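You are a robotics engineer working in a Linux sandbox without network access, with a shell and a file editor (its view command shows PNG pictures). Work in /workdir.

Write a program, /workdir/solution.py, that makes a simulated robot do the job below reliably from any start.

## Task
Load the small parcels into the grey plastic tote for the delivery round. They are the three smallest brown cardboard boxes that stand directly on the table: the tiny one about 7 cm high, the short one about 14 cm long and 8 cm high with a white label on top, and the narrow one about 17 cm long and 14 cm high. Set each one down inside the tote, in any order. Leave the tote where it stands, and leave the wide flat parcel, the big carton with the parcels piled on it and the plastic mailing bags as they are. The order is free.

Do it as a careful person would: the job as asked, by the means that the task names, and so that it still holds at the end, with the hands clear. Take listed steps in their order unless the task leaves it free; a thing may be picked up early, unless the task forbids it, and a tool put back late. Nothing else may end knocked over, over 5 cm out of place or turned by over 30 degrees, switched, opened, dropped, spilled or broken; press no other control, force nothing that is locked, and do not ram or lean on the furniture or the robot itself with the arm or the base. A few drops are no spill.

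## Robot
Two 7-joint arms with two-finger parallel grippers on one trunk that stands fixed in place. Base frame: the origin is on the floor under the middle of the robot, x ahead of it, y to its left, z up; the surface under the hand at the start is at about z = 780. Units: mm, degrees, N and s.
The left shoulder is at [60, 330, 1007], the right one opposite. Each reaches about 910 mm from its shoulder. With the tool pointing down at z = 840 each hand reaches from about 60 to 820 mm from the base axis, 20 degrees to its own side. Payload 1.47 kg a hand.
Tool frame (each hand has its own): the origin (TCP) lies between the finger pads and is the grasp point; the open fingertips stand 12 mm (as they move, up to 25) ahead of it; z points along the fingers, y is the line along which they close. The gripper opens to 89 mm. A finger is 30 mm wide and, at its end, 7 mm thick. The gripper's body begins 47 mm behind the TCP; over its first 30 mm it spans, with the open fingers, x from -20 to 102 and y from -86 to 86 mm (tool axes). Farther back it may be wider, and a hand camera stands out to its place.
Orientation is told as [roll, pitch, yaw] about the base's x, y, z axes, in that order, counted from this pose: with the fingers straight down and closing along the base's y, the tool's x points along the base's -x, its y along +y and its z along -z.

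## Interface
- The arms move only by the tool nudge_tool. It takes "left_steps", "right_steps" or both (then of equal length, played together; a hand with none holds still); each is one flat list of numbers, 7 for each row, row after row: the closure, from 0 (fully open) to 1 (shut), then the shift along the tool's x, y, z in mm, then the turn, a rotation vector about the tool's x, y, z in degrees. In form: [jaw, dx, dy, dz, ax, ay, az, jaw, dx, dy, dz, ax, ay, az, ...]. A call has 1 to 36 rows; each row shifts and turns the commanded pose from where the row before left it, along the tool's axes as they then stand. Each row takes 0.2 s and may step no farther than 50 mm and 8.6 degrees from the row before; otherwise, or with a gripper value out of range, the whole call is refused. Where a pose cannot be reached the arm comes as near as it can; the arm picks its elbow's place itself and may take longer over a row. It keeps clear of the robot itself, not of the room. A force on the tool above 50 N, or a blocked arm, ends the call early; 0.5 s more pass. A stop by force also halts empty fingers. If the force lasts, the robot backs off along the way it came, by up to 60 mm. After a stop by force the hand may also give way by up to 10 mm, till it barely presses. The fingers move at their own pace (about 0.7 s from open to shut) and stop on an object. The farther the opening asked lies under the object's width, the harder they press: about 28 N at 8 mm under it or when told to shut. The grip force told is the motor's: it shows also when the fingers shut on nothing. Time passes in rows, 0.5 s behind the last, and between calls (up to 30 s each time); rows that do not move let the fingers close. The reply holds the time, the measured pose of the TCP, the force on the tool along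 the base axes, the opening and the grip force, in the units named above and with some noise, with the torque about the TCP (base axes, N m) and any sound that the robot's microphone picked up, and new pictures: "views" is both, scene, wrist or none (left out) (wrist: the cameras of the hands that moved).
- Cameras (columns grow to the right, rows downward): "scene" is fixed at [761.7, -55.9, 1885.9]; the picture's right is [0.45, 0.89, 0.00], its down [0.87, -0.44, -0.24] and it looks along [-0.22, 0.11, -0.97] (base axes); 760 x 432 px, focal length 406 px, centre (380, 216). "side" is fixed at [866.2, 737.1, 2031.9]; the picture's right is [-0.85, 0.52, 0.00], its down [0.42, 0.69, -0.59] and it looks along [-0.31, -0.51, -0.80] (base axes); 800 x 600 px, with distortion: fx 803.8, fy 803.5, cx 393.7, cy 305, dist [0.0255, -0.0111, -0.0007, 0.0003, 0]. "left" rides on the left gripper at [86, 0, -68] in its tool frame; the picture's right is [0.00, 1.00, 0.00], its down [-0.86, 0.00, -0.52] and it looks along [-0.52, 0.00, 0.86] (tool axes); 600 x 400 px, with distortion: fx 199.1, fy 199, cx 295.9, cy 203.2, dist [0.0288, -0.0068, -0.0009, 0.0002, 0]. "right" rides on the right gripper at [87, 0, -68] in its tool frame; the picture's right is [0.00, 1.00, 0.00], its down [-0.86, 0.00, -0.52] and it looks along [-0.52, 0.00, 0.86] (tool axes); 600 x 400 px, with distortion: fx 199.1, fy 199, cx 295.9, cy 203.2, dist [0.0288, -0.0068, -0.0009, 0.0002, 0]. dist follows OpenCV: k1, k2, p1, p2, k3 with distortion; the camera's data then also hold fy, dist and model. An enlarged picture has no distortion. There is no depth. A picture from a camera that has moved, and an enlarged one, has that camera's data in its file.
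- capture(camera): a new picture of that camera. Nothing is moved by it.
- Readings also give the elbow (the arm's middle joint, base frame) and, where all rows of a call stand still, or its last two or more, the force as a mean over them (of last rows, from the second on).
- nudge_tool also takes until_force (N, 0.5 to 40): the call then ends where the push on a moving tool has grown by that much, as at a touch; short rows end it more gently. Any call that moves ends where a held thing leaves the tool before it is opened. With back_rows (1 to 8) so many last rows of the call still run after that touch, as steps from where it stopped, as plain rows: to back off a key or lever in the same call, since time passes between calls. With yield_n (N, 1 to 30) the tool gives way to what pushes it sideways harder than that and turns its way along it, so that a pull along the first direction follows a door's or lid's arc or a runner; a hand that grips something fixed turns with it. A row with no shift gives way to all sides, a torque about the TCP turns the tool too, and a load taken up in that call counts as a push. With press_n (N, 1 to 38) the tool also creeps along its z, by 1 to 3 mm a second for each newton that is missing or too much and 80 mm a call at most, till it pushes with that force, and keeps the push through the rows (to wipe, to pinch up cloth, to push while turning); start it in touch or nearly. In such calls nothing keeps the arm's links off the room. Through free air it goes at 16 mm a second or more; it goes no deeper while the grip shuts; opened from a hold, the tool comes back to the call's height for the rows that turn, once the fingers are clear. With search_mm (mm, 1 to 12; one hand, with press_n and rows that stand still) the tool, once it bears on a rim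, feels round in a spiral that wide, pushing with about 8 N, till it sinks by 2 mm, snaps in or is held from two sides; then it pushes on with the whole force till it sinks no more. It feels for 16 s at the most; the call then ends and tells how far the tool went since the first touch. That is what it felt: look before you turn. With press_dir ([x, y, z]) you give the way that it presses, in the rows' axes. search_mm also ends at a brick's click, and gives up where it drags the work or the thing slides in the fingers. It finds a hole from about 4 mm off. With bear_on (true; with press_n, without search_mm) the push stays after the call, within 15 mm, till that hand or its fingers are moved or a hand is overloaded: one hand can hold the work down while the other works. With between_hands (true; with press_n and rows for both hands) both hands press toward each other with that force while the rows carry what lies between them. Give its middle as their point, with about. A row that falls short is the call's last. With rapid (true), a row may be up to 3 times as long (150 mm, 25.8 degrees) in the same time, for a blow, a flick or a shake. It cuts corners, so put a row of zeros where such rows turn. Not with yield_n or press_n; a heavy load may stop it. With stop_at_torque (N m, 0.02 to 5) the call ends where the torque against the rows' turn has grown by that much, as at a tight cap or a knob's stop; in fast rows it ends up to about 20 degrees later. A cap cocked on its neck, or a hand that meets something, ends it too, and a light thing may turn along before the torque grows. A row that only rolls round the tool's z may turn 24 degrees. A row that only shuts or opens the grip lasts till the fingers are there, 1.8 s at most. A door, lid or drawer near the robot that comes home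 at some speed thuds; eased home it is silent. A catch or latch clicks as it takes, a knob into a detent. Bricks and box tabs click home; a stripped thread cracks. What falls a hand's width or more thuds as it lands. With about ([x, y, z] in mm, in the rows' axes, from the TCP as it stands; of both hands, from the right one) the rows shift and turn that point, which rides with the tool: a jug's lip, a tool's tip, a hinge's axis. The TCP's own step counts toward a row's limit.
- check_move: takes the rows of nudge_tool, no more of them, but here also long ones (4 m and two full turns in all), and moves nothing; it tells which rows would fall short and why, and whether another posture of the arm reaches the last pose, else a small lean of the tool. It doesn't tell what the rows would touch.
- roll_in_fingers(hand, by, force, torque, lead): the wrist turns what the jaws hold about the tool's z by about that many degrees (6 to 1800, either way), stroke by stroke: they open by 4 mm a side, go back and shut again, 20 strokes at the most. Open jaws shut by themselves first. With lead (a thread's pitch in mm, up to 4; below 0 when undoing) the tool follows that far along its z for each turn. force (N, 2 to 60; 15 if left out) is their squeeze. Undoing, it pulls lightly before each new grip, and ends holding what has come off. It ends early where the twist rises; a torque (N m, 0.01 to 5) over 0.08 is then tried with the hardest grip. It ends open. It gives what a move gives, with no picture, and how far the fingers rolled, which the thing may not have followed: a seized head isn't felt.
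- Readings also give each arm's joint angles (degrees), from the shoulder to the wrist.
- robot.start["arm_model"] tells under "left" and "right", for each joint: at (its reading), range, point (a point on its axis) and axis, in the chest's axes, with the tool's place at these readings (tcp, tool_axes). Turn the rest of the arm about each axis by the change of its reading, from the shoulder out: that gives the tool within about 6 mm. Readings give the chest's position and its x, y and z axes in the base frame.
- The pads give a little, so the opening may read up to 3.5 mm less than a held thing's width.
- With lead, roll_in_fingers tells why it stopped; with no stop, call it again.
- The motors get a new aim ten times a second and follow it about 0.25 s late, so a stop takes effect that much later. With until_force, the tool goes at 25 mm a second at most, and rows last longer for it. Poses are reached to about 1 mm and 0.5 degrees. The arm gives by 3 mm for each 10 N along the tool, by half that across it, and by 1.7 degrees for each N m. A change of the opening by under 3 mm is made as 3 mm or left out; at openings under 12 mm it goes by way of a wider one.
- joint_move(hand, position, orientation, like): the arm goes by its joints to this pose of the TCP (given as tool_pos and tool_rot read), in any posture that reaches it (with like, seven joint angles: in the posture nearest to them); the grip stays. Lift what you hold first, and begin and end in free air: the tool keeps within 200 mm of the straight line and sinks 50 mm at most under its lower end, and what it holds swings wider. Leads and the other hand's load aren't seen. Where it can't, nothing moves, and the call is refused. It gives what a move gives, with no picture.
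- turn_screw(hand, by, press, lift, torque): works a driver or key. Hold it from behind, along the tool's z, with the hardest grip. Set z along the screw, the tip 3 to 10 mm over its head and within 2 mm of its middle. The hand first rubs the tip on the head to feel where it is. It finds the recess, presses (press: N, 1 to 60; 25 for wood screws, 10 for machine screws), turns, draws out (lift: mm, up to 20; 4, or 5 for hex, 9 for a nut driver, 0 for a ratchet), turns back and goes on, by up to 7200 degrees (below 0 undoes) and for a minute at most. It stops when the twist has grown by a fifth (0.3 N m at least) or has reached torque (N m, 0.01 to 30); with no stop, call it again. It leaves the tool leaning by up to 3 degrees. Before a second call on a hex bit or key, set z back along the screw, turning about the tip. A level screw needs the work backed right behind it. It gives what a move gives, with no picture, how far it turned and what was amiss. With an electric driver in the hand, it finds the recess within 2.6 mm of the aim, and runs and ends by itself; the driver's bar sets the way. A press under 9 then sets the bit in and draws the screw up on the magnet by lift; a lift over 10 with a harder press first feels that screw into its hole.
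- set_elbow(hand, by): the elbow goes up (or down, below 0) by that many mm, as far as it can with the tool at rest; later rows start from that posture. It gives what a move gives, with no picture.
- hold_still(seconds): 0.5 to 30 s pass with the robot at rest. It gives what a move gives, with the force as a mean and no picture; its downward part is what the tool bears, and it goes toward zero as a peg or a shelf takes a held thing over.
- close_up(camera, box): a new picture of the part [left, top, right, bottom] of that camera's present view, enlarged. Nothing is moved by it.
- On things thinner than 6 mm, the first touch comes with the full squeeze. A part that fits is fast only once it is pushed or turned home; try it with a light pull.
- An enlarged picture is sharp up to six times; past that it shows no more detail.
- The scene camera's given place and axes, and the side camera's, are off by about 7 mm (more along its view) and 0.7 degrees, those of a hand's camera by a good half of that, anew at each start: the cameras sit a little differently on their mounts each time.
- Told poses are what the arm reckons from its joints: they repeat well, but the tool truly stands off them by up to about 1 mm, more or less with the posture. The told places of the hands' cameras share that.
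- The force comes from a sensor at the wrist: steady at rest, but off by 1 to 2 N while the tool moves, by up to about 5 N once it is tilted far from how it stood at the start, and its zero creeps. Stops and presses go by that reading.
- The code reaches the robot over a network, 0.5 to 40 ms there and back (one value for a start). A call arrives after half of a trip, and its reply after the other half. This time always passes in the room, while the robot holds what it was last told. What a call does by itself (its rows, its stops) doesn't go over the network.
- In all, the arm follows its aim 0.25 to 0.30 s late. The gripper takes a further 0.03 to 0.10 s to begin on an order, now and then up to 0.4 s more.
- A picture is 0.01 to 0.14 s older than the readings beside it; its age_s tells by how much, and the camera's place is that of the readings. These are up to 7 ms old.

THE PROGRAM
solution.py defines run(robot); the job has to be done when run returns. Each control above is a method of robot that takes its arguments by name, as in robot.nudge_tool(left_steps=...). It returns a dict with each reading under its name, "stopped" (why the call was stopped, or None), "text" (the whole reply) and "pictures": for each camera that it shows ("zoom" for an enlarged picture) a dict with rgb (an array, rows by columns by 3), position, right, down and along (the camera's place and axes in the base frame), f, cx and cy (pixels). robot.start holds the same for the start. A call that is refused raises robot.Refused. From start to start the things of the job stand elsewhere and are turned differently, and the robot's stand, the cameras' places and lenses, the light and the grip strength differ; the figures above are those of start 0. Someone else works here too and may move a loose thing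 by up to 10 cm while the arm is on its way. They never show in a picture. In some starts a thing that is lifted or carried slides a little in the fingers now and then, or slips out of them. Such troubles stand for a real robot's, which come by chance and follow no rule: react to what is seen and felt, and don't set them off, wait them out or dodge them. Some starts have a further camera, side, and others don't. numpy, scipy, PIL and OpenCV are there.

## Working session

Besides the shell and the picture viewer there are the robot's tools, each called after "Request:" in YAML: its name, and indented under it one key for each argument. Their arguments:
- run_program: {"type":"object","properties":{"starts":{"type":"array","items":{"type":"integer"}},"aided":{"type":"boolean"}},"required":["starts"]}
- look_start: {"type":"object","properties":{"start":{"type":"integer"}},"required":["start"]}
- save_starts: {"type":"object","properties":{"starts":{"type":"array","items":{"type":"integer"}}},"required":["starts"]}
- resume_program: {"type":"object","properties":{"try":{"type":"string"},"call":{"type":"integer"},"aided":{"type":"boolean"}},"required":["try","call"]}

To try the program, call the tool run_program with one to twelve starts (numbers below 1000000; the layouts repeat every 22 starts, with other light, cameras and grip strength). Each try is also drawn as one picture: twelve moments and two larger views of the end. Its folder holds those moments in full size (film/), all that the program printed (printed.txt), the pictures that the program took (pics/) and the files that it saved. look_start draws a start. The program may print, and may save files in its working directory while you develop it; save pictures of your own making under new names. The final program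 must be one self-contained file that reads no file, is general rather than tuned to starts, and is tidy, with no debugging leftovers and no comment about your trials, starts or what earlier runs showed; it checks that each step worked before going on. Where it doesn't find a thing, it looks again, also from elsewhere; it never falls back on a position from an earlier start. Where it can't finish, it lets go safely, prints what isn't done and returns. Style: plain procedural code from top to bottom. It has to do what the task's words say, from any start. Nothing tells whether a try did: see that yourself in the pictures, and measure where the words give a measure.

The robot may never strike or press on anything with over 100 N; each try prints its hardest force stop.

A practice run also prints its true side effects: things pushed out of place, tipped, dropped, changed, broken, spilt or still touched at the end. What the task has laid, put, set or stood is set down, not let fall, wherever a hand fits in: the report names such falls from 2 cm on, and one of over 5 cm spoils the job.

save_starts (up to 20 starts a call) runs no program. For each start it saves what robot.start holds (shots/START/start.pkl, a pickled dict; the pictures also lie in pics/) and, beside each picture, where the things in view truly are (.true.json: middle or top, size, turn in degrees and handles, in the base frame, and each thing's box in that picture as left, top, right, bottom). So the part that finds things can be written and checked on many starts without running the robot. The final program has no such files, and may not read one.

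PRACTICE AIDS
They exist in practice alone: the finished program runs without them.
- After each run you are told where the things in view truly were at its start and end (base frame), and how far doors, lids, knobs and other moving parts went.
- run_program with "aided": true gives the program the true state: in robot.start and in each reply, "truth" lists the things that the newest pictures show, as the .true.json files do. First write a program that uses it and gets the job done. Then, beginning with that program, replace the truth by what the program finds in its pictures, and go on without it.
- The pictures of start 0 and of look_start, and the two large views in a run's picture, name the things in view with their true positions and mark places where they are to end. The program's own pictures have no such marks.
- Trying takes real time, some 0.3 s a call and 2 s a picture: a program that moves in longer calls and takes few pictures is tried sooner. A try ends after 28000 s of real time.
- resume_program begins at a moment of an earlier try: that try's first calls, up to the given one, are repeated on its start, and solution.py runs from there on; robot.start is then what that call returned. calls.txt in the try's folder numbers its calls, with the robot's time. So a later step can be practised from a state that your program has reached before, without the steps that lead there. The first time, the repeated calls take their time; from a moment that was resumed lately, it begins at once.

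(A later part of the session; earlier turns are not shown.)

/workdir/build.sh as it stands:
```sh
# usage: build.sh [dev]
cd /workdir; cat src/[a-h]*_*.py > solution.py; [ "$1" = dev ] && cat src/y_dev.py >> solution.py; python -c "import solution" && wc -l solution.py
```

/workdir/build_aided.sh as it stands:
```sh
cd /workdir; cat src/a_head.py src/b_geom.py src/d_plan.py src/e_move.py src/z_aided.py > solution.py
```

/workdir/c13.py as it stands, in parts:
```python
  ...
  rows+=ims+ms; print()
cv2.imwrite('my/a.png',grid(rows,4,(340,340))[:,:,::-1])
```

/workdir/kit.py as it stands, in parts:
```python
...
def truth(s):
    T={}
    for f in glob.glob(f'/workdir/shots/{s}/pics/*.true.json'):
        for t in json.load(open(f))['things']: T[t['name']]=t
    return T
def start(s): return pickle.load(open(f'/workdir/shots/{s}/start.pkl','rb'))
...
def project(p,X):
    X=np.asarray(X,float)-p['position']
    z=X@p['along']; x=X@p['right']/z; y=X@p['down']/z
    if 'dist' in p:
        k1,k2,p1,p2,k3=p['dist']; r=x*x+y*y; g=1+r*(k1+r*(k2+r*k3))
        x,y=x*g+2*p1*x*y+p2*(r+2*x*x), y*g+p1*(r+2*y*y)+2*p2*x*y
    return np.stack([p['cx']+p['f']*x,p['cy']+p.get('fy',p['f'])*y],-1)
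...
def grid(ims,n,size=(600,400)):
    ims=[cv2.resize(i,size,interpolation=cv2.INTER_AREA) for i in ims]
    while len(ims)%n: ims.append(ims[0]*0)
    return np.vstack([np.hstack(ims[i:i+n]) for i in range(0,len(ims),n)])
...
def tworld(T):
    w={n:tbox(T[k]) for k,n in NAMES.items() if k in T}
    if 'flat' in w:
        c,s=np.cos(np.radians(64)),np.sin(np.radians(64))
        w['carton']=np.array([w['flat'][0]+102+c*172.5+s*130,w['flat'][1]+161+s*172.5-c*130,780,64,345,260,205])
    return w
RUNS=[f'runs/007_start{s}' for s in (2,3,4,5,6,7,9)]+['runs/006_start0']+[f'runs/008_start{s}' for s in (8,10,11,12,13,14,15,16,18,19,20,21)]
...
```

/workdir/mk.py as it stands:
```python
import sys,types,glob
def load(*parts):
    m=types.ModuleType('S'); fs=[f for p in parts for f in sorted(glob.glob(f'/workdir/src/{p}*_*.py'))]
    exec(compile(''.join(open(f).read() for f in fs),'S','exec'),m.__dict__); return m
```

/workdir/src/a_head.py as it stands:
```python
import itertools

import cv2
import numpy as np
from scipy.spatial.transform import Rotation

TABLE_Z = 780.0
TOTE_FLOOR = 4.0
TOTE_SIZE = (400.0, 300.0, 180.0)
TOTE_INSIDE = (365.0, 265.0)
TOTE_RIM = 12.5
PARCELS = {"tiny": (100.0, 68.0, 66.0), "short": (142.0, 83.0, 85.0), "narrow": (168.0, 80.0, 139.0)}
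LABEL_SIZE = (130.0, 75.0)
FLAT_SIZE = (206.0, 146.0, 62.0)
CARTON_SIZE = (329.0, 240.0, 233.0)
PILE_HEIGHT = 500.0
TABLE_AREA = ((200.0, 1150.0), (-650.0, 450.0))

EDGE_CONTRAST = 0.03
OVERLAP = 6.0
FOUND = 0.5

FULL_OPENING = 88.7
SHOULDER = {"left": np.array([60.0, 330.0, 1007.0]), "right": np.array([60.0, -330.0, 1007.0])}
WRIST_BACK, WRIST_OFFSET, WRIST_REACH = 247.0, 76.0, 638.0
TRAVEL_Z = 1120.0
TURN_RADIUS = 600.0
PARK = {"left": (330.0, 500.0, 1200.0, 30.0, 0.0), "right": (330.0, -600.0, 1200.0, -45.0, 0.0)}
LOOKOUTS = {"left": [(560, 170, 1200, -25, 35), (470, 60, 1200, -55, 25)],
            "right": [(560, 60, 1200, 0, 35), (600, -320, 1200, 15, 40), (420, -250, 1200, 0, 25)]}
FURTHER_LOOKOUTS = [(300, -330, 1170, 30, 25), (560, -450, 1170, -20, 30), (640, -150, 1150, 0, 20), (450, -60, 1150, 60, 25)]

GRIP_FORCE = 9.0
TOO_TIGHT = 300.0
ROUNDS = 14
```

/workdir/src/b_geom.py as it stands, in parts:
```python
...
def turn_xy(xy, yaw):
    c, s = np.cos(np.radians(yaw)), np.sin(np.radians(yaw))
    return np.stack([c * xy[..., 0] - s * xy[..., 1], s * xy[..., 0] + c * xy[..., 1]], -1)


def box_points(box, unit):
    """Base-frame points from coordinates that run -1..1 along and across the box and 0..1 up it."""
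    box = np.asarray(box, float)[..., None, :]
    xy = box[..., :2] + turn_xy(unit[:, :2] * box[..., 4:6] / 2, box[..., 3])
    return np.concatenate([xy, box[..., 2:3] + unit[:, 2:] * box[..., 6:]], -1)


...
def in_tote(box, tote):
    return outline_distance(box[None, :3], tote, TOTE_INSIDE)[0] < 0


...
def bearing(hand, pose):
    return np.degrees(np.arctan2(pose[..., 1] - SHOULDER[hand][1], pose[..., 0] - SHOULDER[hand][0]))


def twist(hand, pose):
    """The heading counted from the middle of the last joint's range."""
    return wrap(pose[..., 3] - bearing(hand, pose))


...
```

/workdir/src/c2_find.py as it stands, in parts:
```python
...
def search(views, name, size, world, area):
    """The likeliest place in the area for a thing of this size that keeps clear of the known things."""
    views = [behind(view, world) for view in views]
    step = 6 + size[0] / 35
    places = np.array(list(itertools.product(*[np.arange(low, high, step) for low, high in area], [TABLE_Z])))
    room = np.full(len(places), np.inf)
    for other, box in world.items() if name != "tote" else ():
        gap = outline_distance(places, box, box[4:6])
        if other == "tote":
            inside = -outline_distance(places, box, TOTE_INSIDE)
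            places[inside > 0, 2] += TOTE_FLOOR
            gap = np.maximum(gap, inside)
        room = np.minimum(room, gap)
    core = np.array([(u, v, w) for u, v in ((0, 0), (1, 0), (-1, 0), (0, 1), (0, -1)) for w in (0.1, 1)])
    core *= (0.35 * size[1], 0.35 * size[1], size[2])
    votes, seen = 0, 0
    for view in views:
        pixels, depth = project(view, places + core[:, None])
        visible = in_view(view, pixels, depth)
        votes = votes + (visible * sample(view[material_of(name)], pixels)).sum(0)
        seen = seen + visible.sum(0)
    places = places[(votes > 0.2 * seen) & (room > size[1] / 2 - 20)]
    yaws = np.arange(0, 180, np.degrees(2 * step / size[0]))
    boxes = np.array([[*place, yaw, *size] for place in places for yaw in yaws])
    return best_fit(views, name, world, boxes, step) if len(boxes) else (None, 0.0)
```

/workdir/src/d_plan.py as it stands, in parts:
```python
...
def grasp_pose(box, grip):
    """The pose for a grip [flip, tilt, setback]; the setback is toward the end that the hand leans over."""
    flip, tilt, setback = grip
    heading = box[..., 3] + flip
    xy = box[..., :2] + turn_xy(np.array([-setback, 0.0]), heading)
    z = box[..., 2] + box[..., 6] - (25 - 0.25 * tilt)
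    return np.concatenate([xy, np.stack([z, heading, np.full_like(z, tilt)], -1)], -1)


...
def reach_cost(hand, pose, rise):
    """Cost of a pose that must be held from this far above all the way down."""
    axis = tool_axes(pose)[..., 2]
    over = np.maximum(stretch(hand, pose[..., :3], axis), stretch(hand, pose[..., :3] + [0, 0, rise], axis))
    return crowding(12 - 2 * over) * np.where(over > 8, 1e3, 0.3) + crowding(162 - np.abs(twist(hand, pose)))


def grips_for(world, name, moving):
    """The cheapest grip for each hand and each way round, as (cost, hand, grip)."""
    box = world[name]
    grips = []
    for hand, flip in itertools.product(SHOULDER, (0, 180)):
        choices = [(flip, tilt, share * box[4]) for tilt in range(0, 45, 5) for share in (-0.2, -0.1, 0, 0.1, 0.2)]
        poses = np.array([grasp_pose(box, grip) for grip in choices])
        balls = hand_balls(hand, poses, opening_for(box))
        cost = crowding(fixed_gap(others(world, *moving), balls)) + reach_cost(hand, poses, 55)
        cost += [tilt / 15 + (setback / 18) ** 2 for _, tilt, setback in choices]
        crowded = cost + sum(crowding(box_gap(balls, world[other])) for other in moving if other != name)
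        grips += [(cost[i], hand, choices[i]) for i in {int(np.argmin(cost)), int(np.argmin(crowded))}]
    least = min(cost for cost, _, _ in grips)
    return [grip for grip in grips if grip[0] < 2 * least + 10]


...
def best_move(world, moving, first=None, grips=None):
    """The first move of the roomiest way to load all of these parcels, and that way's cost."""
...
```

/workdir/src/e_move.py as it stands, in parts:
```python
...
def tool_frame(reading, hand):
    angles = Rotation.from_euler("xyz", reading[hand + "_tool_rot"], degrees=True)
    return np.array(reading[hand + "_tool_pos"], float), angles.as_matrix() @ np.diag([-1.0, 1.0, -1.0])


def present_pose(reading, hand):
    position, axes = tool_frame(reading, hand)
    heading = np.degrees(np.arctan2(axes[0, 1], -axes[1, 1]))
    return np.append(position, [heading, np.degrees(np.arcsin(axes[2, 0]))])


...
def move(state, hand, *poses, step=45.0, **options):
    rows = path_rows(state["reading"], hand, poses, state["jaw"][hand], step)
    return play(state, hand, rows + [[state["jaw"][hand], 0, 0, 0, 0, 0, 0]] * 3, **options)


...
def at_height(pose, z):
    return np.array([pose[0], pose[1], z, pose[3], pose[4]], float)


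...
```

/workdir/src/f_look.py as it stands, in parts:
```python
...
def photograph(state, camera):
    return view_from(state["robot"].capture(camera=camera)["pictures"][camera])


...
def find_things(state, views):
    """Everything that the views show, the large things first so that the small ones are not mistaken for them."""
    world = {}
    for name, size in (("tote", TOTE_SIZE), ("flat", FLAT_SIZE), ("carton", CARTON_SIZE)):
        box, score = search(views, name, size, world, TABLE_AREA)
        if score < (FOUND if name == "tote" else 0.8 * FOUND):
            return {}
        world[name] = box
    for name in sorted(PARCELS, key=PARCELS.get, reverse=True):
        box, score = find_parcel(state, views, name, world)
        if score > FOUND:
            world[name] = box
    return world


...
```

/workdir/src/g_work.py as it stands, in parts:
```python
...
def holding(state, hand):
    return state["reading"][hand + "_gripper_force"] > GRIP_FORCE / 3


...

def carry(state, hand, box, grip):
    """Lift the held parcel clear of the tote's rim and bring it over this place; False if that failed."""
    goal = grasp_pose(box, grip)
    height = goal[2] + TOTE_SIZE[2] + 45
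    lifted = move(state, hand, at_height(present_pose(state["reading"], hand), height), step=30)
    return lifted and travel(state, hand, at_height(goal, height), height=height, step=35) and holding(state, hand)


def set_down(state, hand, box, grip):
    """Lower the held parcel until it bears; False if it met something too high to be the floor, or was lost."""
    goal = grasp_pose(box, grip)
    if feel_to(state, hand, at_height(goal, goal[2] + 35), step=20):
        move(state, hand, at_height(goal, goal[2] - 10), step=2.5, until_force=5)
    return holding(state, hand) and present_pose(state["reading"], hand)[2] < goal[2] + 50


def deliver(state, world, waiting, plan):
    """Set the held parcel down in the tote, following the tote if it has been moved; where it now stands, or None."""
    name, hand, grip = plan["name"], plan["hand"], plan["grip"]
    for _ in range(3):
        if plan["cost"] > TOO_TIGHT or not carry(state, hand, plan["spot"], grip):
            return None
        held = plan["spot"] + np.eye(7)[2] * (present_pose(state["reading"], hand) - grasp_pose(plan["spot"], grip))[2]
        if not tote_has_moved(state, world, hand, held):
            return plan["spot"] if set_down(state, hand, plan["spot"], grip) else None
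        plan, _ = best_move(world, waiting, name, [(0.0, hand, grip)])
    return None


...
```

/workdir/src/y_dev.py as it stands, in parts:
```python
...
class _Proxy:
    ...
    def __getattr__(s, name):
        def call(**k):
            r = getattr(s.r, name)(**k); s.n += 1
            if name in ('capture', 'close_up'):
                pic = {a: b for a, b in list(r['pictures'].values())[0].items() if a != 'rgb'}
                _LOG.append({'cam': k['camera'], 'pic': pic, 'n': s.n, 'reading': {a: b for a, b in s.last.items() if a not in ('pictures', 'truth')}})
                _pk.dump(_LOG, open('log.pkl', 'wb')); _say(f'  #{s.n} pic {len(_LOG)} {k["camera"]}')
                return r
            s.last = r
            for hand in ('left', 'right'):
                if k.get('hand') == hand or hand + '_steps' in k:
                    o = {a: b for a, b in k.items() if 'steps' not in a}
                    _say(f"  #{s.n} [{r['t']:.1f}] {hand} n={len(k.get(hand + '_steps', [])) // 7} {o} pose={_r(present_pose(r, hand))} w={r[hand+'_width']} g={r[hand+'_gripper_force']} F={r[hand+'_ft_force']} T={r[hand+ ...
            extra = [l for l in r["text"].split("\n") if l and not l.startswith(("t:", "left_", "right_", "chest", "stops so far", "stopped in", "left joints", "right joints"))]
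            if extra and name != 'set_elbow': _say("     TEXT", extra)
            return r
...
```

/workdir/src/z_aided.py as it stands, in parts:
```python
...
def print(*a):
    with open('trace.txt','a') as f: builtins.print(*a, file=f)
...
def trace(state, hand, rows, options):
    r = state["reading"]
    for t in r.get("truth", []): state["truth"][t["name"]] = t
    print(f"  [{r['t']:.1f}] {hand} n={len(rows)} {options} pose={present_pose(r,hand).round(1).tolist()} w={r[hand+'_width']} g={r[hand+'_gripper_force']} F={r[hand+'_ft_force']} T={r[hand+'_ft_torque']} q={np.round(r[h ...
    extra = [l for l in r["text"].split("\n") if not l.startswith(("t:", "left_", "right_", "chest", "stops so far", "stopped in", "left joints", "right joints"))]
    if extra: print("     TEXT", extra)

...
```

View /workdir/runs/009_start44/film.png

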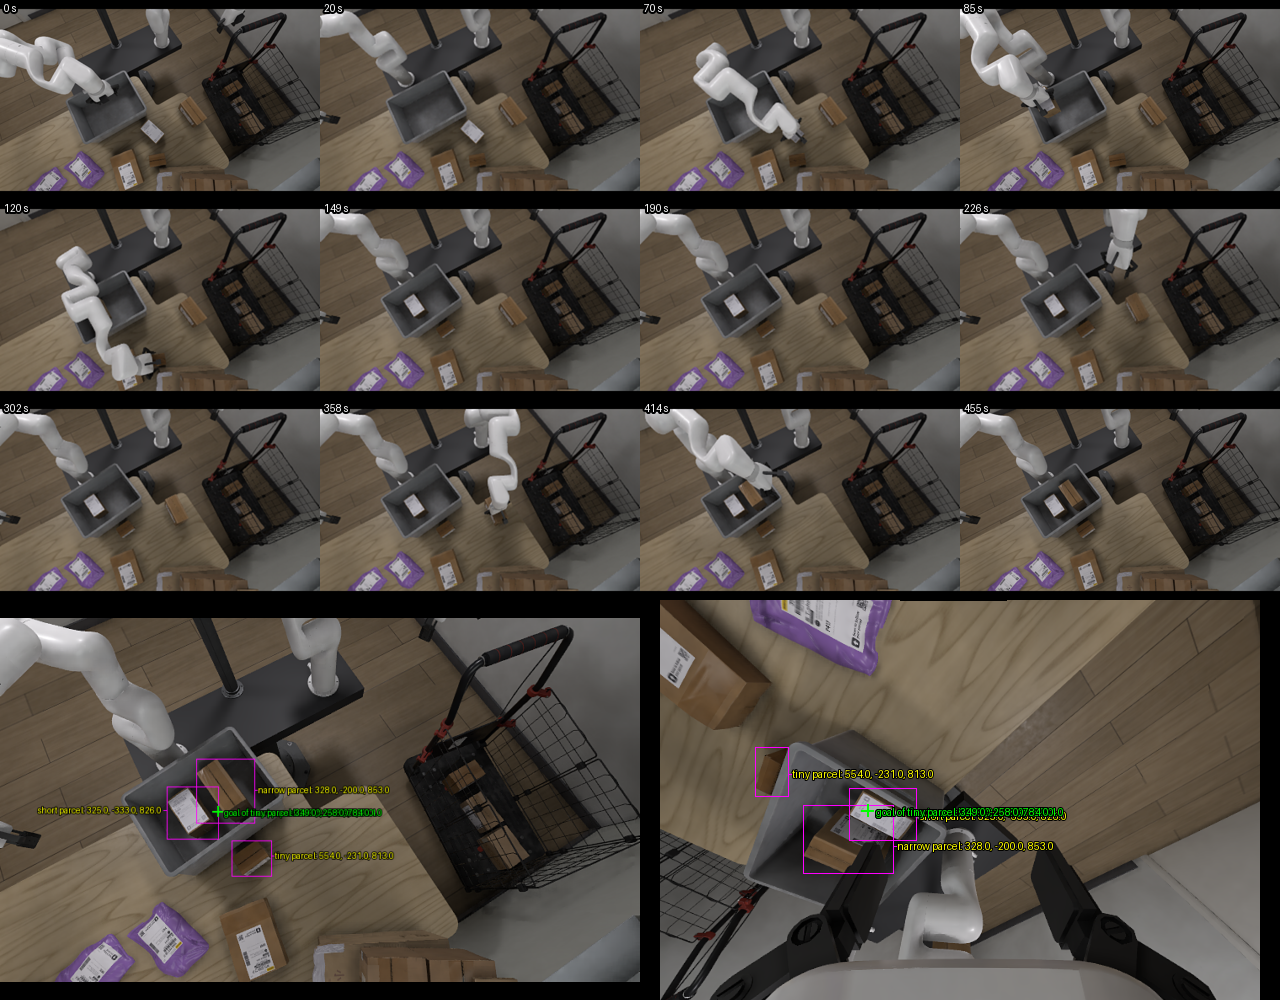

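```bash
cd /workdir && cat > q1.py <<'E'
from kit import *
import mk; S=mk.load('a','b','c','d','e')
for d in RUNS:
    L=pickle.load(open(d+'/log.pkl','rb'))
    for i,e in enumerate(L):
        k,_,n=e['tag'].partition('_')
        if k=='over':
            t=e['truth'][n+' parcel']; h=L[i-1]['cam']; r=e['reading']
            sh=[x for x in L[:i] if x['tag']=='shut_'+n][-1]; t0=sh['truth'][n+' parcel']; p0=S.present_pose(sh['reading'],h); p=S.present_pose(r,h)
            if r[h+'_gripper_force']<5 or r[h+'_width']<60: continue
            R0,R1=S.tool_frame(sh['reading'],h),S.tool_frame(r,h)
            dl=(np.array(t['centre'])-R1[0])@R1[1]-(np.array(t0['centre'])-R0[0])@R0[1]
            if np.abs(dl).max()>3: print(d,n,'tilt tool',p0[4].round(),'moved in tool',dl.round(),'dz',(t['centre'][2]-t0['centre'][2]-p[2]+p0[2]).round(),t.get('tilt'),t.get('foot_top_z'))
E
python q1.py; sed -n 150,400p runs/009_start44/trace.txt | cut -c1-220 | sed 's/ T=\[[^]]*\]//' | grep -v 'pic \|stop=$'; grep -v 'pic \|stop=$' runs/009_start19/trace.txt | cut -c1-200 | tail -42
```

```text
runs/007_start2 tiny tilt tool 25.0 moved in tool [-4.  0.  7.] dz -8.0 5 [993.0, 1067.0]
runs/007_start2 narrow tilt tool 15.0 moved in tool [-4. -0. 10.] dz -11.0 1 [991.0, 1133.0]
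runs/007_start3 short tilt tool -0.0 moved in tool [ 1. -1.  7.] dz -6.0 1 [997.0, 1084.0]
runs/007_start3 narrow tilt tool 0.0 moved in tool [ 0.  0. 14.] dz -14.0 2 [990.0, 1134.0]
runs/007_start4 short tilt tool 20.0 moved in tool [-3. -0.  8.] dz -8.0 1 [996.0, 1083.0]
runs/007_start4 narrow tilt tool -0.0 moved in tool [-0. -1.  6.] dz -6.0 0 [998.0, 1139.0]
runs/007_start5 short tilt tool -0.0 moved in tool [-0.  0.  6.] dz -6.0 0 [999.0, 1084.0]
runs/007_start5 tiny tilt tool 40.0 moved in tool [-7. -0.  7.] dz -10.0 6 [988.0, 1064.0]
runs/007_start5 narrow tilt tool 0.0 moved in tool [-1.  0.  9.] dz -9.0 0 [994.0, 1134.0]
runs/007_start6 short tilt tool 30.0 moved in tool [-6. -1.  9.] dz -11.0 2 [991.0, 1082.0]
runs/008_start8 narrow tilt tool -0.0 moved in tool [-1. -0.  7.] dz -7.0 0 [998.0, 1138.0]
runs/008_start10 tiny tilt tool -0.0 moved in tool [1. 1. 4.] dz -4.0 0 [999.0, 1065.0]
runs/008_start10 narrow tilt tool 0.0 moved in tool [ 0. -0.  6.] dz -6.0 0 [998.0, 1138.0]
runs/008_start10 short tilt tool 15.0 moved in tool [-3. -1.  8.] dz -8.0 1 [995.0, 1082.0]
runs/008_start12 short tilt tool 30.0 moved in tool [-3.  1.  5.] dz -6.0 1 [996.0, 1084.0]
runs/008_start12 tiny tilt tool 15.0 moved in tool [-2. -0.  4.] dz -4.0 1 [1000.0, 1069.0]
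runs/008_start12 narrow tilt tool 15.0 moved in tool [-2. -0.  6.] dz -6.0 0 [995.0, 1135.0]
runs/008_start13 short tilt tool 0.0 moved in tool [ 1. -1.  4.] dz -4.0 0 [1000.0, 1085.0]
runs/008_start16 tiny tilt tool 35.0 moved in tool [-3.  0.  5.] dz -6.0 4 [996.0, 1069.0]
runs/008_start16 narrow tilt tool 0.0 moved in tool [0. 1. 6.] dz -6.0 1 [997.0, 1138.0]
runs/008_start19 tiny tilt tool 35.0 moved in tool [-19.  -1.  29.] dz -35.0 9 [960.0, 1041.0]
runs/008_start19 short tilt tool 0.0 moved in tool [ 0.  1. 13.] dz -13.0 0 [990.0, 1076.0]
runs/008_start20 short tilt tool 0.0 moved in tool [-1.  1.  9.] dz -9.0 6 [986.0, 1087.0]
runs/008_start20 narrow tilt tool 0.0 moved in tool [ 0. -0.  4.] dz -4.0 0 [1000.0, 1140.0]
runs/008_start21 tiny tilt tool -0.0 moved in tool [ 0. -0.  9.] dz -9.0 1 [994.0, 1061.0]
runs/008_start21 short tilt tool -0.0 moved in tool [ 0. -1.  4.] dz -4.0 4 [994.0, 1088.0]
runs/008_start21 narrow tilt tool -0.0 moved in tool [-1. -0. 12.] dz -12.0 0 [992.0, 1131.0]
SEARCH narrow 1v [615.2, 114.7, 780.0, -4.0, 168.0, 80.0, 139.0] 0.86 0.3s
TRACK narrow [615.5, 115.2, 780.0, -3.9, 168.0, 80.0, 139.0] 0.79 0.2s
AIM_AT [615.2, 115.2, 780.0, -3.9, 168.0, 80.0, 139.0] 0.6s
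STRADDLE True 0.0s
SQUEEZE True 0.0s
  #100 [288.7] left n=11 {} pose=[614.7, 114.9, 1030.4, -3.9, 0.0] w=76.0 g=0.0 F=[-0.1, 0.1, -0.2] q=[12, 25, 12, 74, -5, 82, 20] stop=stopped in row 5 (left hand): the held thing left the tool; the 
DELIVER None 0.0s
LOAD False 0.7s
SEARCH tote 5v [349.9, -257.9, 780.0, 97.2, 400.0, 300.0, 180.0] 0.72 2.2s
SEARCH flat 5v [775.1, -334.3, 780.0, 172.2, 206.0, 146.0, 62.0] 0.86 4.2s
SEARCH carton 5v [1048.4, -73.7, 780.0, 63.3, 329.0, 240.0, 233.0] 0.70 1.4s
SEARCH narrow 5v [619.7, 103.8, 780.0, 175.4, 168.0, 80.0, 139.0] 0.78 2.9s
SEARCH narrow 5v [321.7, -376.9, 784.0, 96.4, 168.0, 139.0, 80.0] 0.52 2.1s
SEARCH narrow 5v [605.4, 105.0, 780.0, -4.6, 139.0, 80.0, 168.0] 0.60 3.0s
SEARCH short 5v [321.5, -333.3, 784.0, 186.9, 142.0, 83.0, 85.0] 0.86 1.2s
SEARCH tiny 5v [553.1, -230.8, 780.0, 97.2, 100.0, 68.0, 66.0] 0.82 2.5s
SEARCH tiny 5v [553.6, -230.3, 780.0, 97.2, 100.0, 66.0, 68.0] 0.88 2.3s
SEARCH tiny 5v [554.4, -215.9, 780.0, 98.9, 68.0, 66.0, 100.0] 0.62 2.1s
SURVEY {'tote': [350, -258, 780, 97, 400, 300, 180], 'flat': [775, -334, 780, 172, 206, 146, 62], 'carton': [1048, -74, 780, 63, 329, 240, 233], 'narrow': [620, 104, 780, 175, 168, 80, 139], 'short': [322, -333, 784, 187
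BEST_MOVE narrow left [180.0, 0.0, 0.0] [330.6, -199.8, 784.0, 187.2, 168.0, 80.0, 139.0] 0.1 0.1 0.1s
SEARCH narrow 1v [623.0, 104.1, 780.0, -5.5, 168.0, 80.0, 139.0] 0.82 0.3s
TRACK narrow [622.8, 104.5, 780.0, 175.0, 168.0, 80.0, 139.0] 0.80 0.1s
AIM_AT [623.0, 104.5, 780.0, 175.0, 168.0, 80.0, 139.0] 0.6s
STRADDLE True 0.0s
SQUEEZE True 0.0s
SEARCH tote 2v [350.1, -258.5, 780.0, 97.1, 400.0, 300.0, 180.0] 0.68 0.4s
TOTE_HAS_MOVED False 0.6s
  #131 [377.5] left n=22 {'until_force': 5} pose=[330.2, -200.1, 898.5, 6.8, 0.0] w=80.0 g=20.1 F=[-0.2, -0.6, -2.6] q=[44, 30, 24, 91, -13, 62, 78] stop=stopped in row 17 (left hand): the force on 
SET_DOWN True 0.0s
DELIVER [330.6, -199.8, 784.0, 187.2, 168.0, 80.0, 139.0] 0.6s
TRACK narrow [329.6, -201.3, 784.0, 187.0, 168.0, 80.0, 139.0] 0.82 0.1s
LOAD True 1.5s
SEARCH tote 5v [353.0, -285.5, 780.0, 97.4, 400.0, 300.0, 180.0] 0.43 1.4s
SEARCH tote 6v [354.2, -296.9, 780.0, 97.0, 400.0, 300.0, 180.0] 0.43 1.5s
SURVEY {} cams {'left': [-5.2, 1.0, 8.9], 'right': [3.0, -1.8, -1.9], 'scene': [-2.4, -6.5, 0.0]} 3.7s
SEARCH tote 5v [353.4, -284.5, 780.0, 97.2, 400.0, 300.0, 180.0] 0.43 1.4s
SEARCH tote 6v [354.4, -298.1, 780.0, 97.1, 400.0, 300.0, 180.0] 0.42 1.5s
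SURVEY {} cams {'left': [-5.2, 1.0, 8.9], 'right': [3.0, -1.8, -1.9], 'scene': [-2.4, -6.5, 0.0]} 3.7s
SQUEEZE True 0.0s
SEARCH tote 2v [379.0, -258.4, 780.0, 108.8, 400.0, 300.0, 180.0] 0.67 0.4s
TOTE_HAS_MOVED False 0.6s
  #29 [93.2] right n=21 {'until_force': 5} pose=[443.7, -342.8, 835.8, -71.3, 30.0] w=67.8 g=17.6 F=[-0.5, 0.1, -0.6] T=[0.03, -0.06, 0.06] q=[-67, -19, 78, 151, -22, 31, 101] stop=stopped in row 15 (
SET_DOWN True 0.0s
DELIVER [449.9, -360.6, 784.0, 288.7, 100.0, 68.0, 66.0] 0.7s
TRACK tiny [453.9, -360.9, 784.0, 289.3, 100.0, 68.0, 66.0] 0.94 0.1s
LOAD True 1.6s
BEST_MOVE short right [0.0, 0.0, 0.0] [347.0, -281.5, 784.0, 378.7, 142.0, 83.0, 85.0] 0.4 1.9 0.5s
SEARCH short 1v [700.0, -62.3, 780.0, 107.5, 142.0, 83.0, 85.0] 0.91 0.2s
TRACK short [699.2, -61.1, 780.0, 107.3, 142.0, 83.0, 85.0] 0.73 0.2s
AIM_AT [699.6, -62.4, 780.0, 107.3, 142.0, 83.0, 85.0] 0.6s
STRADDLE True 0.0s
SQUEEZE True 0.0s
SEARCH tote 2v [377.6, -257.9, 780.0, 109.1, 400.0, 300.0, 180.0] 0.76 0.4s
TOTE_HAS_MOVED False 0.6s
  #50 [146.4] right n=22 {'until_force': 5} pose=[347.4, -281.8, 847.9, 19.0, 0.0] w=81.6 g=11.8 F=[-1.3, -0.1, 0.9] T=[-0.11, -0.08, -0.02] q=[-18, -27, 30, 161, 19, 44, -24] stop=stopped in row 16 (
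SET_DOWN True 0.0s
DELIVER [347.0, -281.5, 784.0, 378.7, 142.0, 83.0, 85.0] 0.6s
TRACK short [347.8, -280.8, 784.0, 379.2, 142.0, 83.0, 85.0] 1.02 0.2s
LOAD True 1.6s
BEST_MOVE narrow left [180.0, 0.0, 0.0] [338.9, -182.9, 784.0, 378.7, 168.0, 80.0, 139.0] 1.0 1.0 0.2s
SEARCH narrow 1v [509.0, 119.2, 780.0, 107.8, 168.0, 80.0, 139.0] 0.71 0.3s
TRACK narrow [507.7, 121.2, 780.0, 108.4, 168.0, 80.0, 139.0] 0.69 0.1s
AIM_AT [508.4, 119.0, 780.0, 108.4, 168.0, 80.0, 139.0] 0.6s
STRADDLE True 0.0s
SQUEEZE True 0.0s
SEARCH tote 2v [376.8, -259.3, 780.0, 108.5, 400.0, 300.0, 180.0] 0.76 0.3s
TOTE_HAS_MOVED False 0.5s
  #70 [194.3] left n=22 {'until_force': 5} pose=[340.0, -184.2, 898.0, -161.5, -0.3] w=80.0 g=17.9 F=[0.3, -0.6, -2.7] T=[-0.01, 0.03, 0.0] q=[37, 28, 30, 94, -16, 61, -90] stop=stopped in row 17 (lef
SET_DOWN True 0.0s
DELIVER [338.9, -182.9, 784.0, 378.7, 168.0, 80.0, 139.0] 0.5s
TRACK narrow [340.6, -181.4, 784.0, 378.6, 168.0, 80.0, 139.0] 0.82 0.1s
LOAD True 1.3s
SEARCH tote 5v [391.0, -299.9, 780.0, 108.8, 400.0, 300.0, 180.0] 0.39 2.0s
SEARCH tote 6v [376.3, -259.1, 780.0, 109.0, 400.0, 300.0, 180.0] 0.81 1.6s
SEARCH flat 6v [772.6, -381.6, 780.0, 172.3, 206.0, 146.0, 62.0] 0.93 4.2s
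SEARCH carton 6v [1045.4, -121.2, 780.0, 63.1, 329.0, 240.0, 233.0] 0.75 1.8s
SEARCH narrow 6v [341.6, -181.8, 784.0, 19.2, 168.0, 80.0, 139.0] 0.56 1.7s
SEARCH short 6v [348.3, -280.4, 784.0, 19.5, 142.0, 83.0, 85.0] 0.85 1.2s
SEARCH tiny 6v [449.3, -362.0, 784.0, 109.7, 100.0, 68.0, 66.0] 0.79 0.8s
SURVEY {'tote': [376, -259, 780, 109, 400, 300, 180], 'flat': [773, -382, 780, 172, 206, 146, 62], 'carton': [1045, -121, 780, 63, 329, 240, 233], 'narrow': [342, -182, 784, 19, 168, 80, 139], 'short'
```

```bash
cd /workdir
cat > q2.py <<'E'
from kit import *
ims=[]
for s in (0,19,12,13,8,6):
    p=start(s)['pictures']['scene']; X,Y=np.meshgrid(np.arange(1200,100,-2.),np.arange(500,-800,-2.),indexing='ij')
    uv=project(p,np.dstack([X,Y,X*0+780])).astype(np.float32); im=cv2.remap(np.clip(p['rgb']*1.5,0,255).astype(np.uint8),uv,None,cv2.INTER_LINEAR)
    for x in range(200,1200,100): cv2.line(im,(0,(1200-x)//2),(650,(1200-x)//2),(0,255,255),1); cv2.putText(im,str(x),(0,(1200-x)//2),0,.4,(255,255,0))
    for y in range(-700,500,100): cv2.line(im,((500-y)//2,0),((500-y)//2,550),(0,255,255),1); cv2.putText(im,str(y),((500-y)//2,12),0,.4,(255,255,0))
    ims.append(im)
cv2.imwrite('my/a.png',grid(ims,3,(650,550))[:,:,::-1])
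for s in range(22):
    if s==17: continue
    w=tworld(truth(s)); print(s,{n:np.round(b[[0,1,3]]).astype(int).tolist() for n,b in w.items() if n!='carton'})
E
python q2.py
```

```text
0 {'tiny': [822, -148, -111], 'short': [658, -91, 17], 'narrow': [683, 187, 184], 'tote': [400, -250, -90], 'flat': [776, -335, -8]}
1 {'tiny': [653, -120, -169], 'short': [730, 10, -11], 'narrow': [581, 231, -48], 'tote': [400, -200, -90]}
2 {'tiny': [822, -198, -111], 'short': [467, -72, 167], 'narrow': [614, 140, 183], 'tote': [411, -343, 2], 'flat': [776, -385, -8]}
3 {'tiny': [822, -98, -111], 'short': [647, -25, 139], 'narrow': [584, 130, 14], 'tote': [400, -200, -90]}
4 {'tiny': [776, -130, 29], 'short': [758, 16, 0], 'narrow': [527, 175, 253], 'tote': [376, -171, 81], 'flat': [776, -285, -8]}
5 {'tiny': [822, -98, -111], 'short': [655, -49, 25], 'narrow': [598, 156, 42], 'tote': [400, -200, -90], 'flat': [776, -285, -8]}
6 {'tiny': [620, -178, 177], 'short': [753, -143, 262], 'narrow': [600, 107, 85], 'tote': [400, -250, -90]}
7 {'tiny': [822, -148, -111], 'short': [686, 1, 97], 'narrow': [513, 79, -40], 'tote': [400, -250, -90]}
8 {'tiny': [620, -234, -169], 'short': [739, -84, 96], 'narrow': [632, 76, 269], 'tote': [371, -218, 88], 'flat': [726, -385, -8]}
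9 {'tiny': [822, -148, -111], 'short': [675, -102, 16], 'narrow': [564, 125, 244], 'tote': [400, -250, -90]}
10 {'tiny': [711, -181, 31], 'short': [739, -17, 165], 'narrow': [660, 137, 147], 'tote': [365, -231, 89]}
11 {'tiny': [669, -130, 20], 'short': [722, 9, 22], 'narrow': [504, 121, 48], 'tote': [381, -237, 88]}
12 {'tiny': [815, -231, 5], 'short': [808, -53, 172], 'narrow': [621, 97, -31], 'tote': [478, -280, 96]}
13 {'tiny': [822, -148, -111], 'short': [678, -83, 232], 'narrow': [818, 212, -4], 'tote': [414, -166, 93]}
14 {'tiny': [822, -198, -111], 'short': [709, -130, 84], 'narrow': [692, 80, 172], 'tote': [400, -300, -90]}
15 {'tiny': [685, -154, 143], 'short': [698, -10, 199], 'narrow': [598, 190, 186], 'tote': [414, -250, -90], 'flat': [776, -335, -8]}
16 {'tiny': [822, -198, -111], 'short': [673, -222, 6], 'narrow': [650, 77, -62], 'tote': [363, -159, 88]}
18 {'tiny': [712, -229, -149], 'short': [628, -100, -15], 'narrow': [592, 31, 193], 'tote': [350, -300, -90]}
19 {'tiny': [822, -198, -111], 'short': [699, -60, -73], 'narrow': [508, 121, -71], 'tote': [378, -260, 109]}
20 {'tiny': [822, -98, -111], 'short': [668, -132, 172], 'narrow': [655, 176, -51], 'tote': [400, -200, -90]}
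21 {'tiny': [720, -93, -60], 'short': [594, -88, 88], 'narrow': [501, 114, 74], 'tote': [350, -300, -90]}
```

View /workdir/my/a.png

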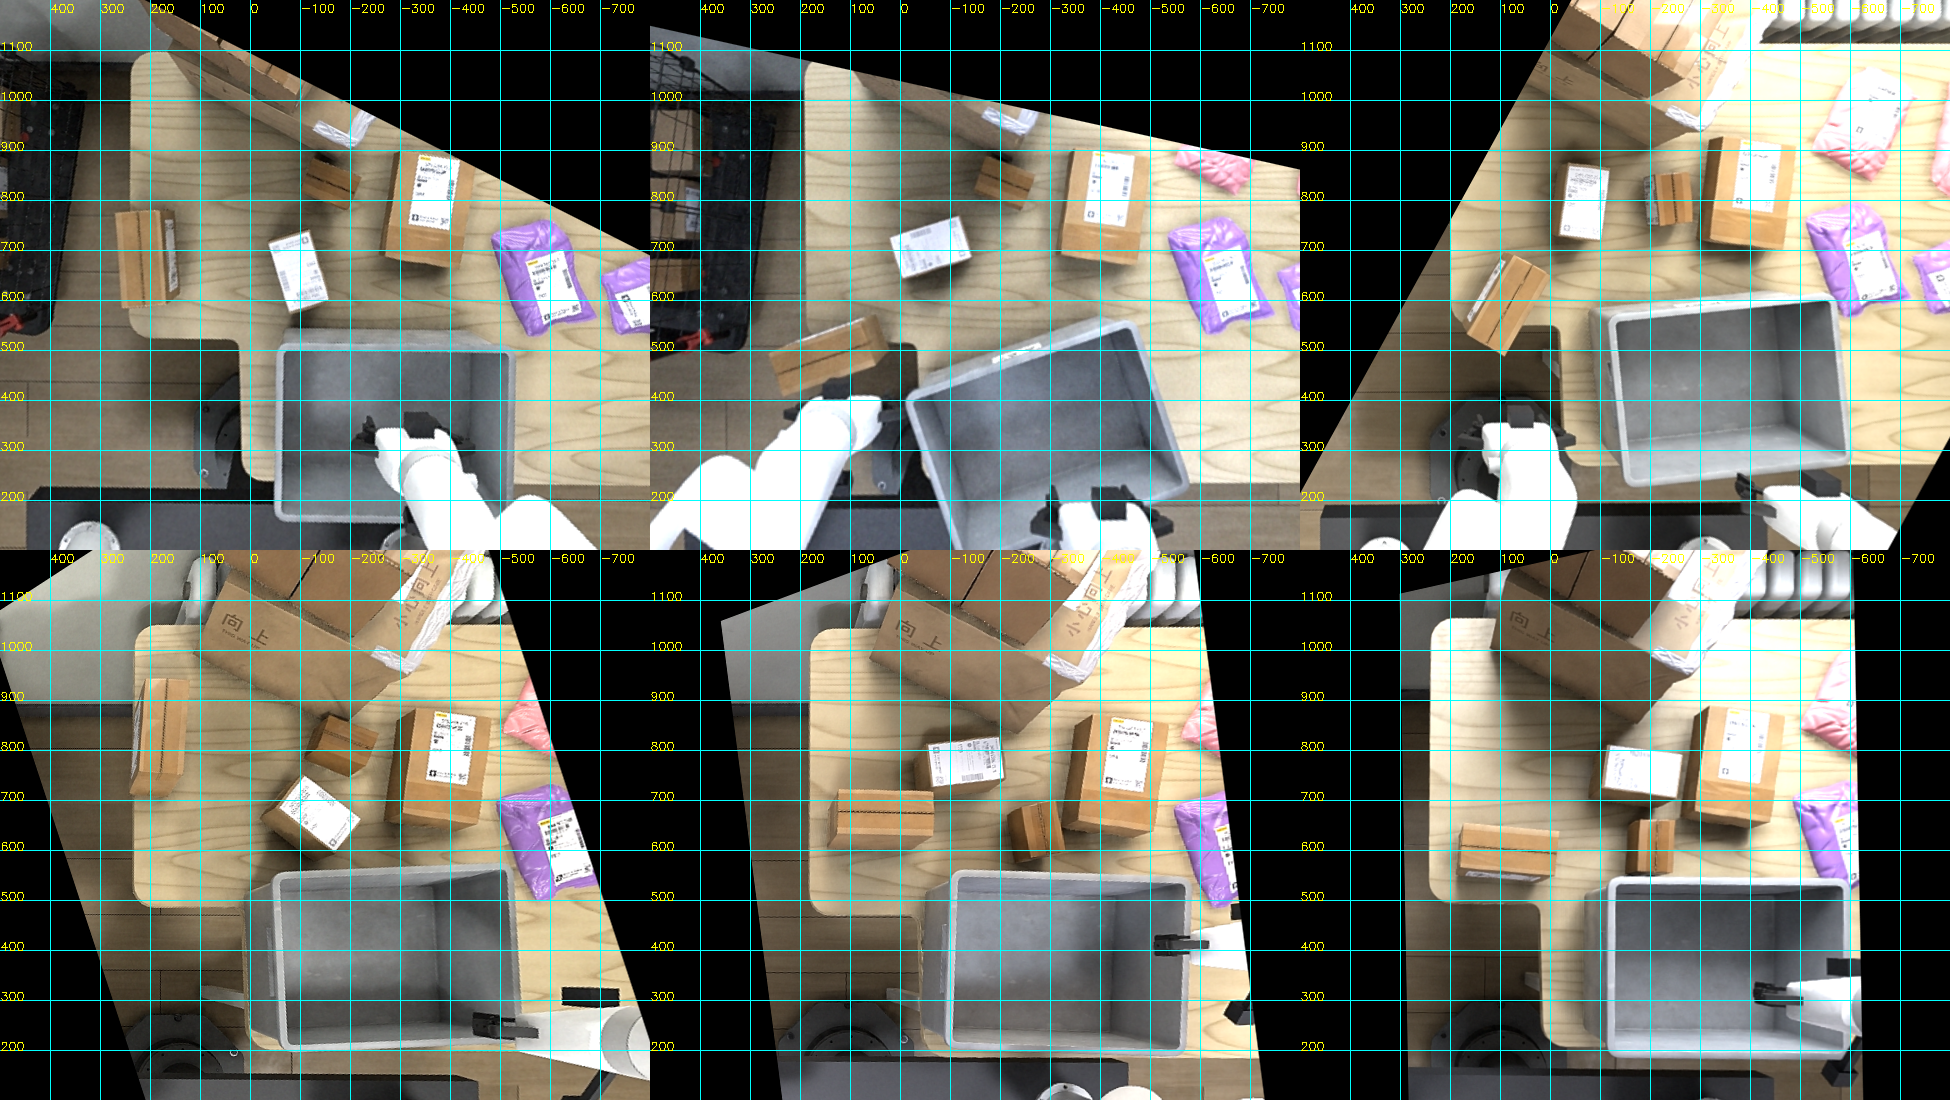

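```bash
cd /workdir && python - <<'E'
def sub(p,a,b):
    s=open(p).read(); assert a in s,(p,a); open(p,'w').write(s.replace(a,b))
sub('src/d_plan.py',"(25 - 0.25 * tilt)","(GRIP_DEPTH - 0.45 * tilt)")
sub('src/d_plan.py',"reach_cost(hand, poses, 55)","reach_cost(hand, poses, 65)")
sub('src/d_plan.py',"/ 600","/ 300")
sub('src/a_head.py',"GRIP_FORCE = 9.0\n","GRIP_DEPTH = 36.0\nGRIP_FORCE = 9.0\nRIM_CLEARANCE = 85.0\n")
sub('src/c2_find.py',"(votes > 0.2 * seen)",'(votes > (-0.4 if name == "tote" else 0.2) * seen)')
s=open('src/g_work.py').read()
old=s[s.index('def carry'):s.index('def set_down')]
sub('src/g_work.py',old,'''def carry(state, hand, tote, box, grip):
    """Lift the held parcel well clear of the rim and bring it over this place; False if that failed."""
    goal, here = grasp_pose(box, grip), present_pose(state["reading"], hand)
    height = goal[2] + TOTE_SIZE[2] + RIM_CLEARANCE
    way = [at_height(goal, height)]
    if in_tote(here, tote) != in_tote(goal, tote):
        # Cross the rim on the side where there is table below, half turned.
        outside = goal if in_tote(here, tote) else here
        gate = np.array([tote[0] + 200, np.clip(outside[1], tote[1] - 170, tote[1] + 170), height, 0, (here[4] + goal[4]) / 2])
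        gate[3] = bearing(hand, gate) + (twist(hand, here) + twist(hand, goal)) / 2
        way.insert(0, gate)
    lifted = move(state, hand, at_height(here, height), step=30)
    return lifted and move(state, hand, *way, step=35) and holding(state, hand)


''')
sub('src/g_work.py','carry(state, hand, plan["spot"], grip)','carry(state, hand, world["tote"], plan["spot"], grip)')
sub('src/g_work.py','carry(state, hand, box, grip):\n            set_down','carry(state, hand, world["tote"], box, grip):\n            set_down')
sub('src/g_work.py',"goal[2] + 35), step=20)","goal[2] + 45), step=20)")
sub('src/g_work.py',"goal[2] + 50\n","goal[2] + 55\n")
sub('src/f_look.py',"for name in sorted(PARCELS, key=PARCELS.get, reverse=True):",'for name in sorted(PARCELS, key=lambda name: (name in state["loaded"], PARCELS[name]), reverse=True):')
sub('src/y_dev.py',"stop={(r['stopped'] or '')[:100]}","stop={(r['stopped'] or '')[11:70]}")
E
cat > ev.sh <<'E'
#!/bin/bash
# usage: ev.sh runprefix : short event list per start
for d in $(ls -d /workdir/runs/$1_start* | sort -V); do echo -n "== ${d##*/}"; awk '
/^BEST_MOVE/{printf "\n  %s %s t%s s%s c%s/%s",$2,$3,$5,$6,$(NF-2),$(NF-1)}
/^  #.*pose=/{last=$0}
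/left the tool/{match($0,/pose=[^]]*/); printf " SLIP@%s", substr($0,RSTART+6,RLENGTH-6)}
/passed its limit/{printf " FORCE"} /blocked/{printf " BLOCKED"} /TEXT/{printf " %s",$0}
/^SQUEEZE/{match(last,/w=[0-9.]* g=[0-9.]*/); printf " %s %s", substr(last,RSTART,RLENGTH), $2=="True"?"":"NOGRIP"}
/^STRADDLE False/{printf " NOSTRADDLE"} /^AIM_AT None/{printf " NOAIM"} /^TOTE_HAS_MOVED True/{printf " TOTEMOVED"}
/until_force.: 6.*force on the tool ch/{printf " touch"}
/^SET_DOWN False/{printf " NOSETDOWN"} /^LOAD/{printf " %s",$2}
/^(DRAG|STAND_UP)/{printf "\n  %s",$0}
/^SEARCH/{if($(NF-1)>0.45&&$(NF-1)<0.58&&$3!="1v"&&$3!="2v") printf " (%s %s)",$2,$(NF-1)}
/^SURVEY/{n=gsub(/narrow|short|tiny/,"&"); printf "\n  survey %d",n}' $d/trace.txt | tr -s ' '; echo; done
E
./build.sh dev; cat > t5.py <<'E'
from kit import *
import mk,time; S=mk.load('a','b','c','d','e')
def world(s):
    w=tworld(truth(s))
    for d in RUNS:
        if 'flat' not in w and d.endswith(f'start{s}'):
            for e in pickle.load(open(d+'/log.pkl','rb')):
                if 'wide flat parcel' in e['truth']: w=tworld(truth(s)|{'wide flat parcel':e['truth']['wide flat parcel']}); break
    if 'flat' not in w: return None
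    cor=S.box_points(w['carton'],np.array([[-1,1,0.]]))[0][:2]+[-8,10]
    w['carton']=np.r_[cor+S.turn_xy(np.array([329/2,-120]),62.8),780,62.8,329,240,233]; return w
if __name__=='__main__':
  for s in range(22):
    if s==17: continue
    w=world(s)
    if not w: continue
    moving=list(S.PARCELS); out=f'{s:2d} '
    while moving:
        mv,c=S.best_move(w,moving); h=mv['hand']
        out+=f"| {mv['name']} {h[0]} t{mv['grip'][1]} s{mv['grip'][2]:.0f} tw{S.twist(h,S.grasp_pose(w[mv['name']],mv['grip'])):.0f}>{S.twist(h,S.grasp_pose(mv['spot'],mv['grip'])):.0f} c{mv['cost']:.1f}/{c:.1f} "
        w[mv['name']]=mv['spot']; moving.remove(mv['name'])
    print(out)
E
python t5.py
```

```text
946 solution.py
 0 | tiny r t35 s20 tw57>150 c13.1/15.6 | short r t0 s0 tw-5>-2 c0.1/2.3 | narrow l t0 s0 tw17>-37 c2.2/2.2 
 2 | tiny r t35 s20 tw60>8 c11.3/15.5 | short r t0 s0 tw135>105 c1.4/4.1 | narrow r t15 s0 tw-37>-92 c2.1/2.1 
 3 | tiny r t35 s20 tw53>53 c11.6/18.0 | short r t0 s0 tw-68>-9 c1.4/6.4 | narrow l t0 s0 tw35>55 c4.5/4.5 
 4 | tiny r t10 s0 tw13>-39 c1.4/9.7 | short r t25 s0 tw-26>-41 c4.1/5.9 | narrow l t0 s0 tw91>56 c1.8/1.8 
 5 | short r t0 s0 tw-0>-7 c1.3/17.6 | tiny r t35 s20 tw53>143 c12.6/15.2 | narrow l t0 s0 tw-120>-40 c2.3/2.3 
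 6 | short r t15 s0 tw67>-1 c1.3/5.8 | tiny r t0 s-10 tw-18>-27 c1.9/4.3 | narrow l t0 s0 tw-73>-37 c2.2/2.2 
 7 | tiny r t35 s20 tw57>-86 c11.6/18.6 | short l t5 s0 tw-55>-123 c1.8/7.0 | narrow r t0 s0 tw-82>-10 c4.7/4.7 
 8 | tiny r t5 s20 tw1>-21 c3.5/13.5 | short r t25 s0 tw76>141 c5.0/7.5 | narrow r t10 s0 tw54>-7 c2.5/2.5 
 9 | short r t0 s0 tw-4>-2 c0.1/15.6 | tiny r t35 s20 tw57>150 c13.1/15.5 | narrow l t0 s0 tw-94>-37 c2.2/2.2 
10 | tiny r t0 s-10 tw18>-34 c2.1/6.2 | narrow l t0 s0 tw-15>-37 c2.1/3.9 | short r t15 s0 tw-40>-7 c1.7/1.7 
11 | short r t10 s0 tw-5>-6 c1.0/8.8 | tiny r t0 s0 tw2>-34 c1.0/7.8 | narrow r t0 s0 tw3>65 c4.7/4.7 
12 | tiny r t15 s0 tw-2>-1 c4.8/14.1 | short r t30 s0 tw-28>9 c4.8/6.7 | narrow l t0 s0 tw-8>61 c2.0/2.0 
13 | short r t0 s0 tw30>-9 c1.4/16.1 | tiny r t35 s20 tw57>57 c11.1/14.7 | narrow l t20 s0 tw5>54 c3.4/3.4 
14 | short r t0 s0 tw67>10 c1.4/15.8 | tiny r t35 s20 tw60>67 c11.1/14.0 | narrow r t25 s0 tw-41>-6 c2.7/2.7 
15 | tiny r t0 s0 tw-53>-29 c1.0/8.1 | short r t5 s0 tw-8>-1 c0.4/5.1 | narrow l t0 s0 tw21>-38 c4.7/4.7 
16 | short r t0 s0 tw-4>-18 c1.4/17.8 | tiny r t35 s20 tw60>133 c11.9/14.2 | narrow l t0 s0 tw-39>-40 c2.0/2.0 
18 | short r t0 s0 tw-37>8 c0.2/8.4 | tiny r t0 s0 tw22>-24 c1.1/7.9 | narrow l t0 s0 tw42>-31 c4.7/4.7 
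19 | short r t0 s0 tw84>24 c1.5/17.8 | tiny r t35 s20 tw60>78 c11.2/16.3 | narrow l t0 s0 tw134>84 c4.7/4.7 
20 | short r t0 s14 tw-27>-9 c2.0/18.8 | tiny r t35 s20 tw53>143 c12.6/14.9 | narrow l t0 s0 tw-36>-39 c2.0/2.0 
21 | tiny r t0 s0 tw-80>-26 c1.2/9.2 | short r t0 s-14 tw62>9 c0.9/5.6 | narrow r t0 s0 tw29>75 c4.6/4.6 
```

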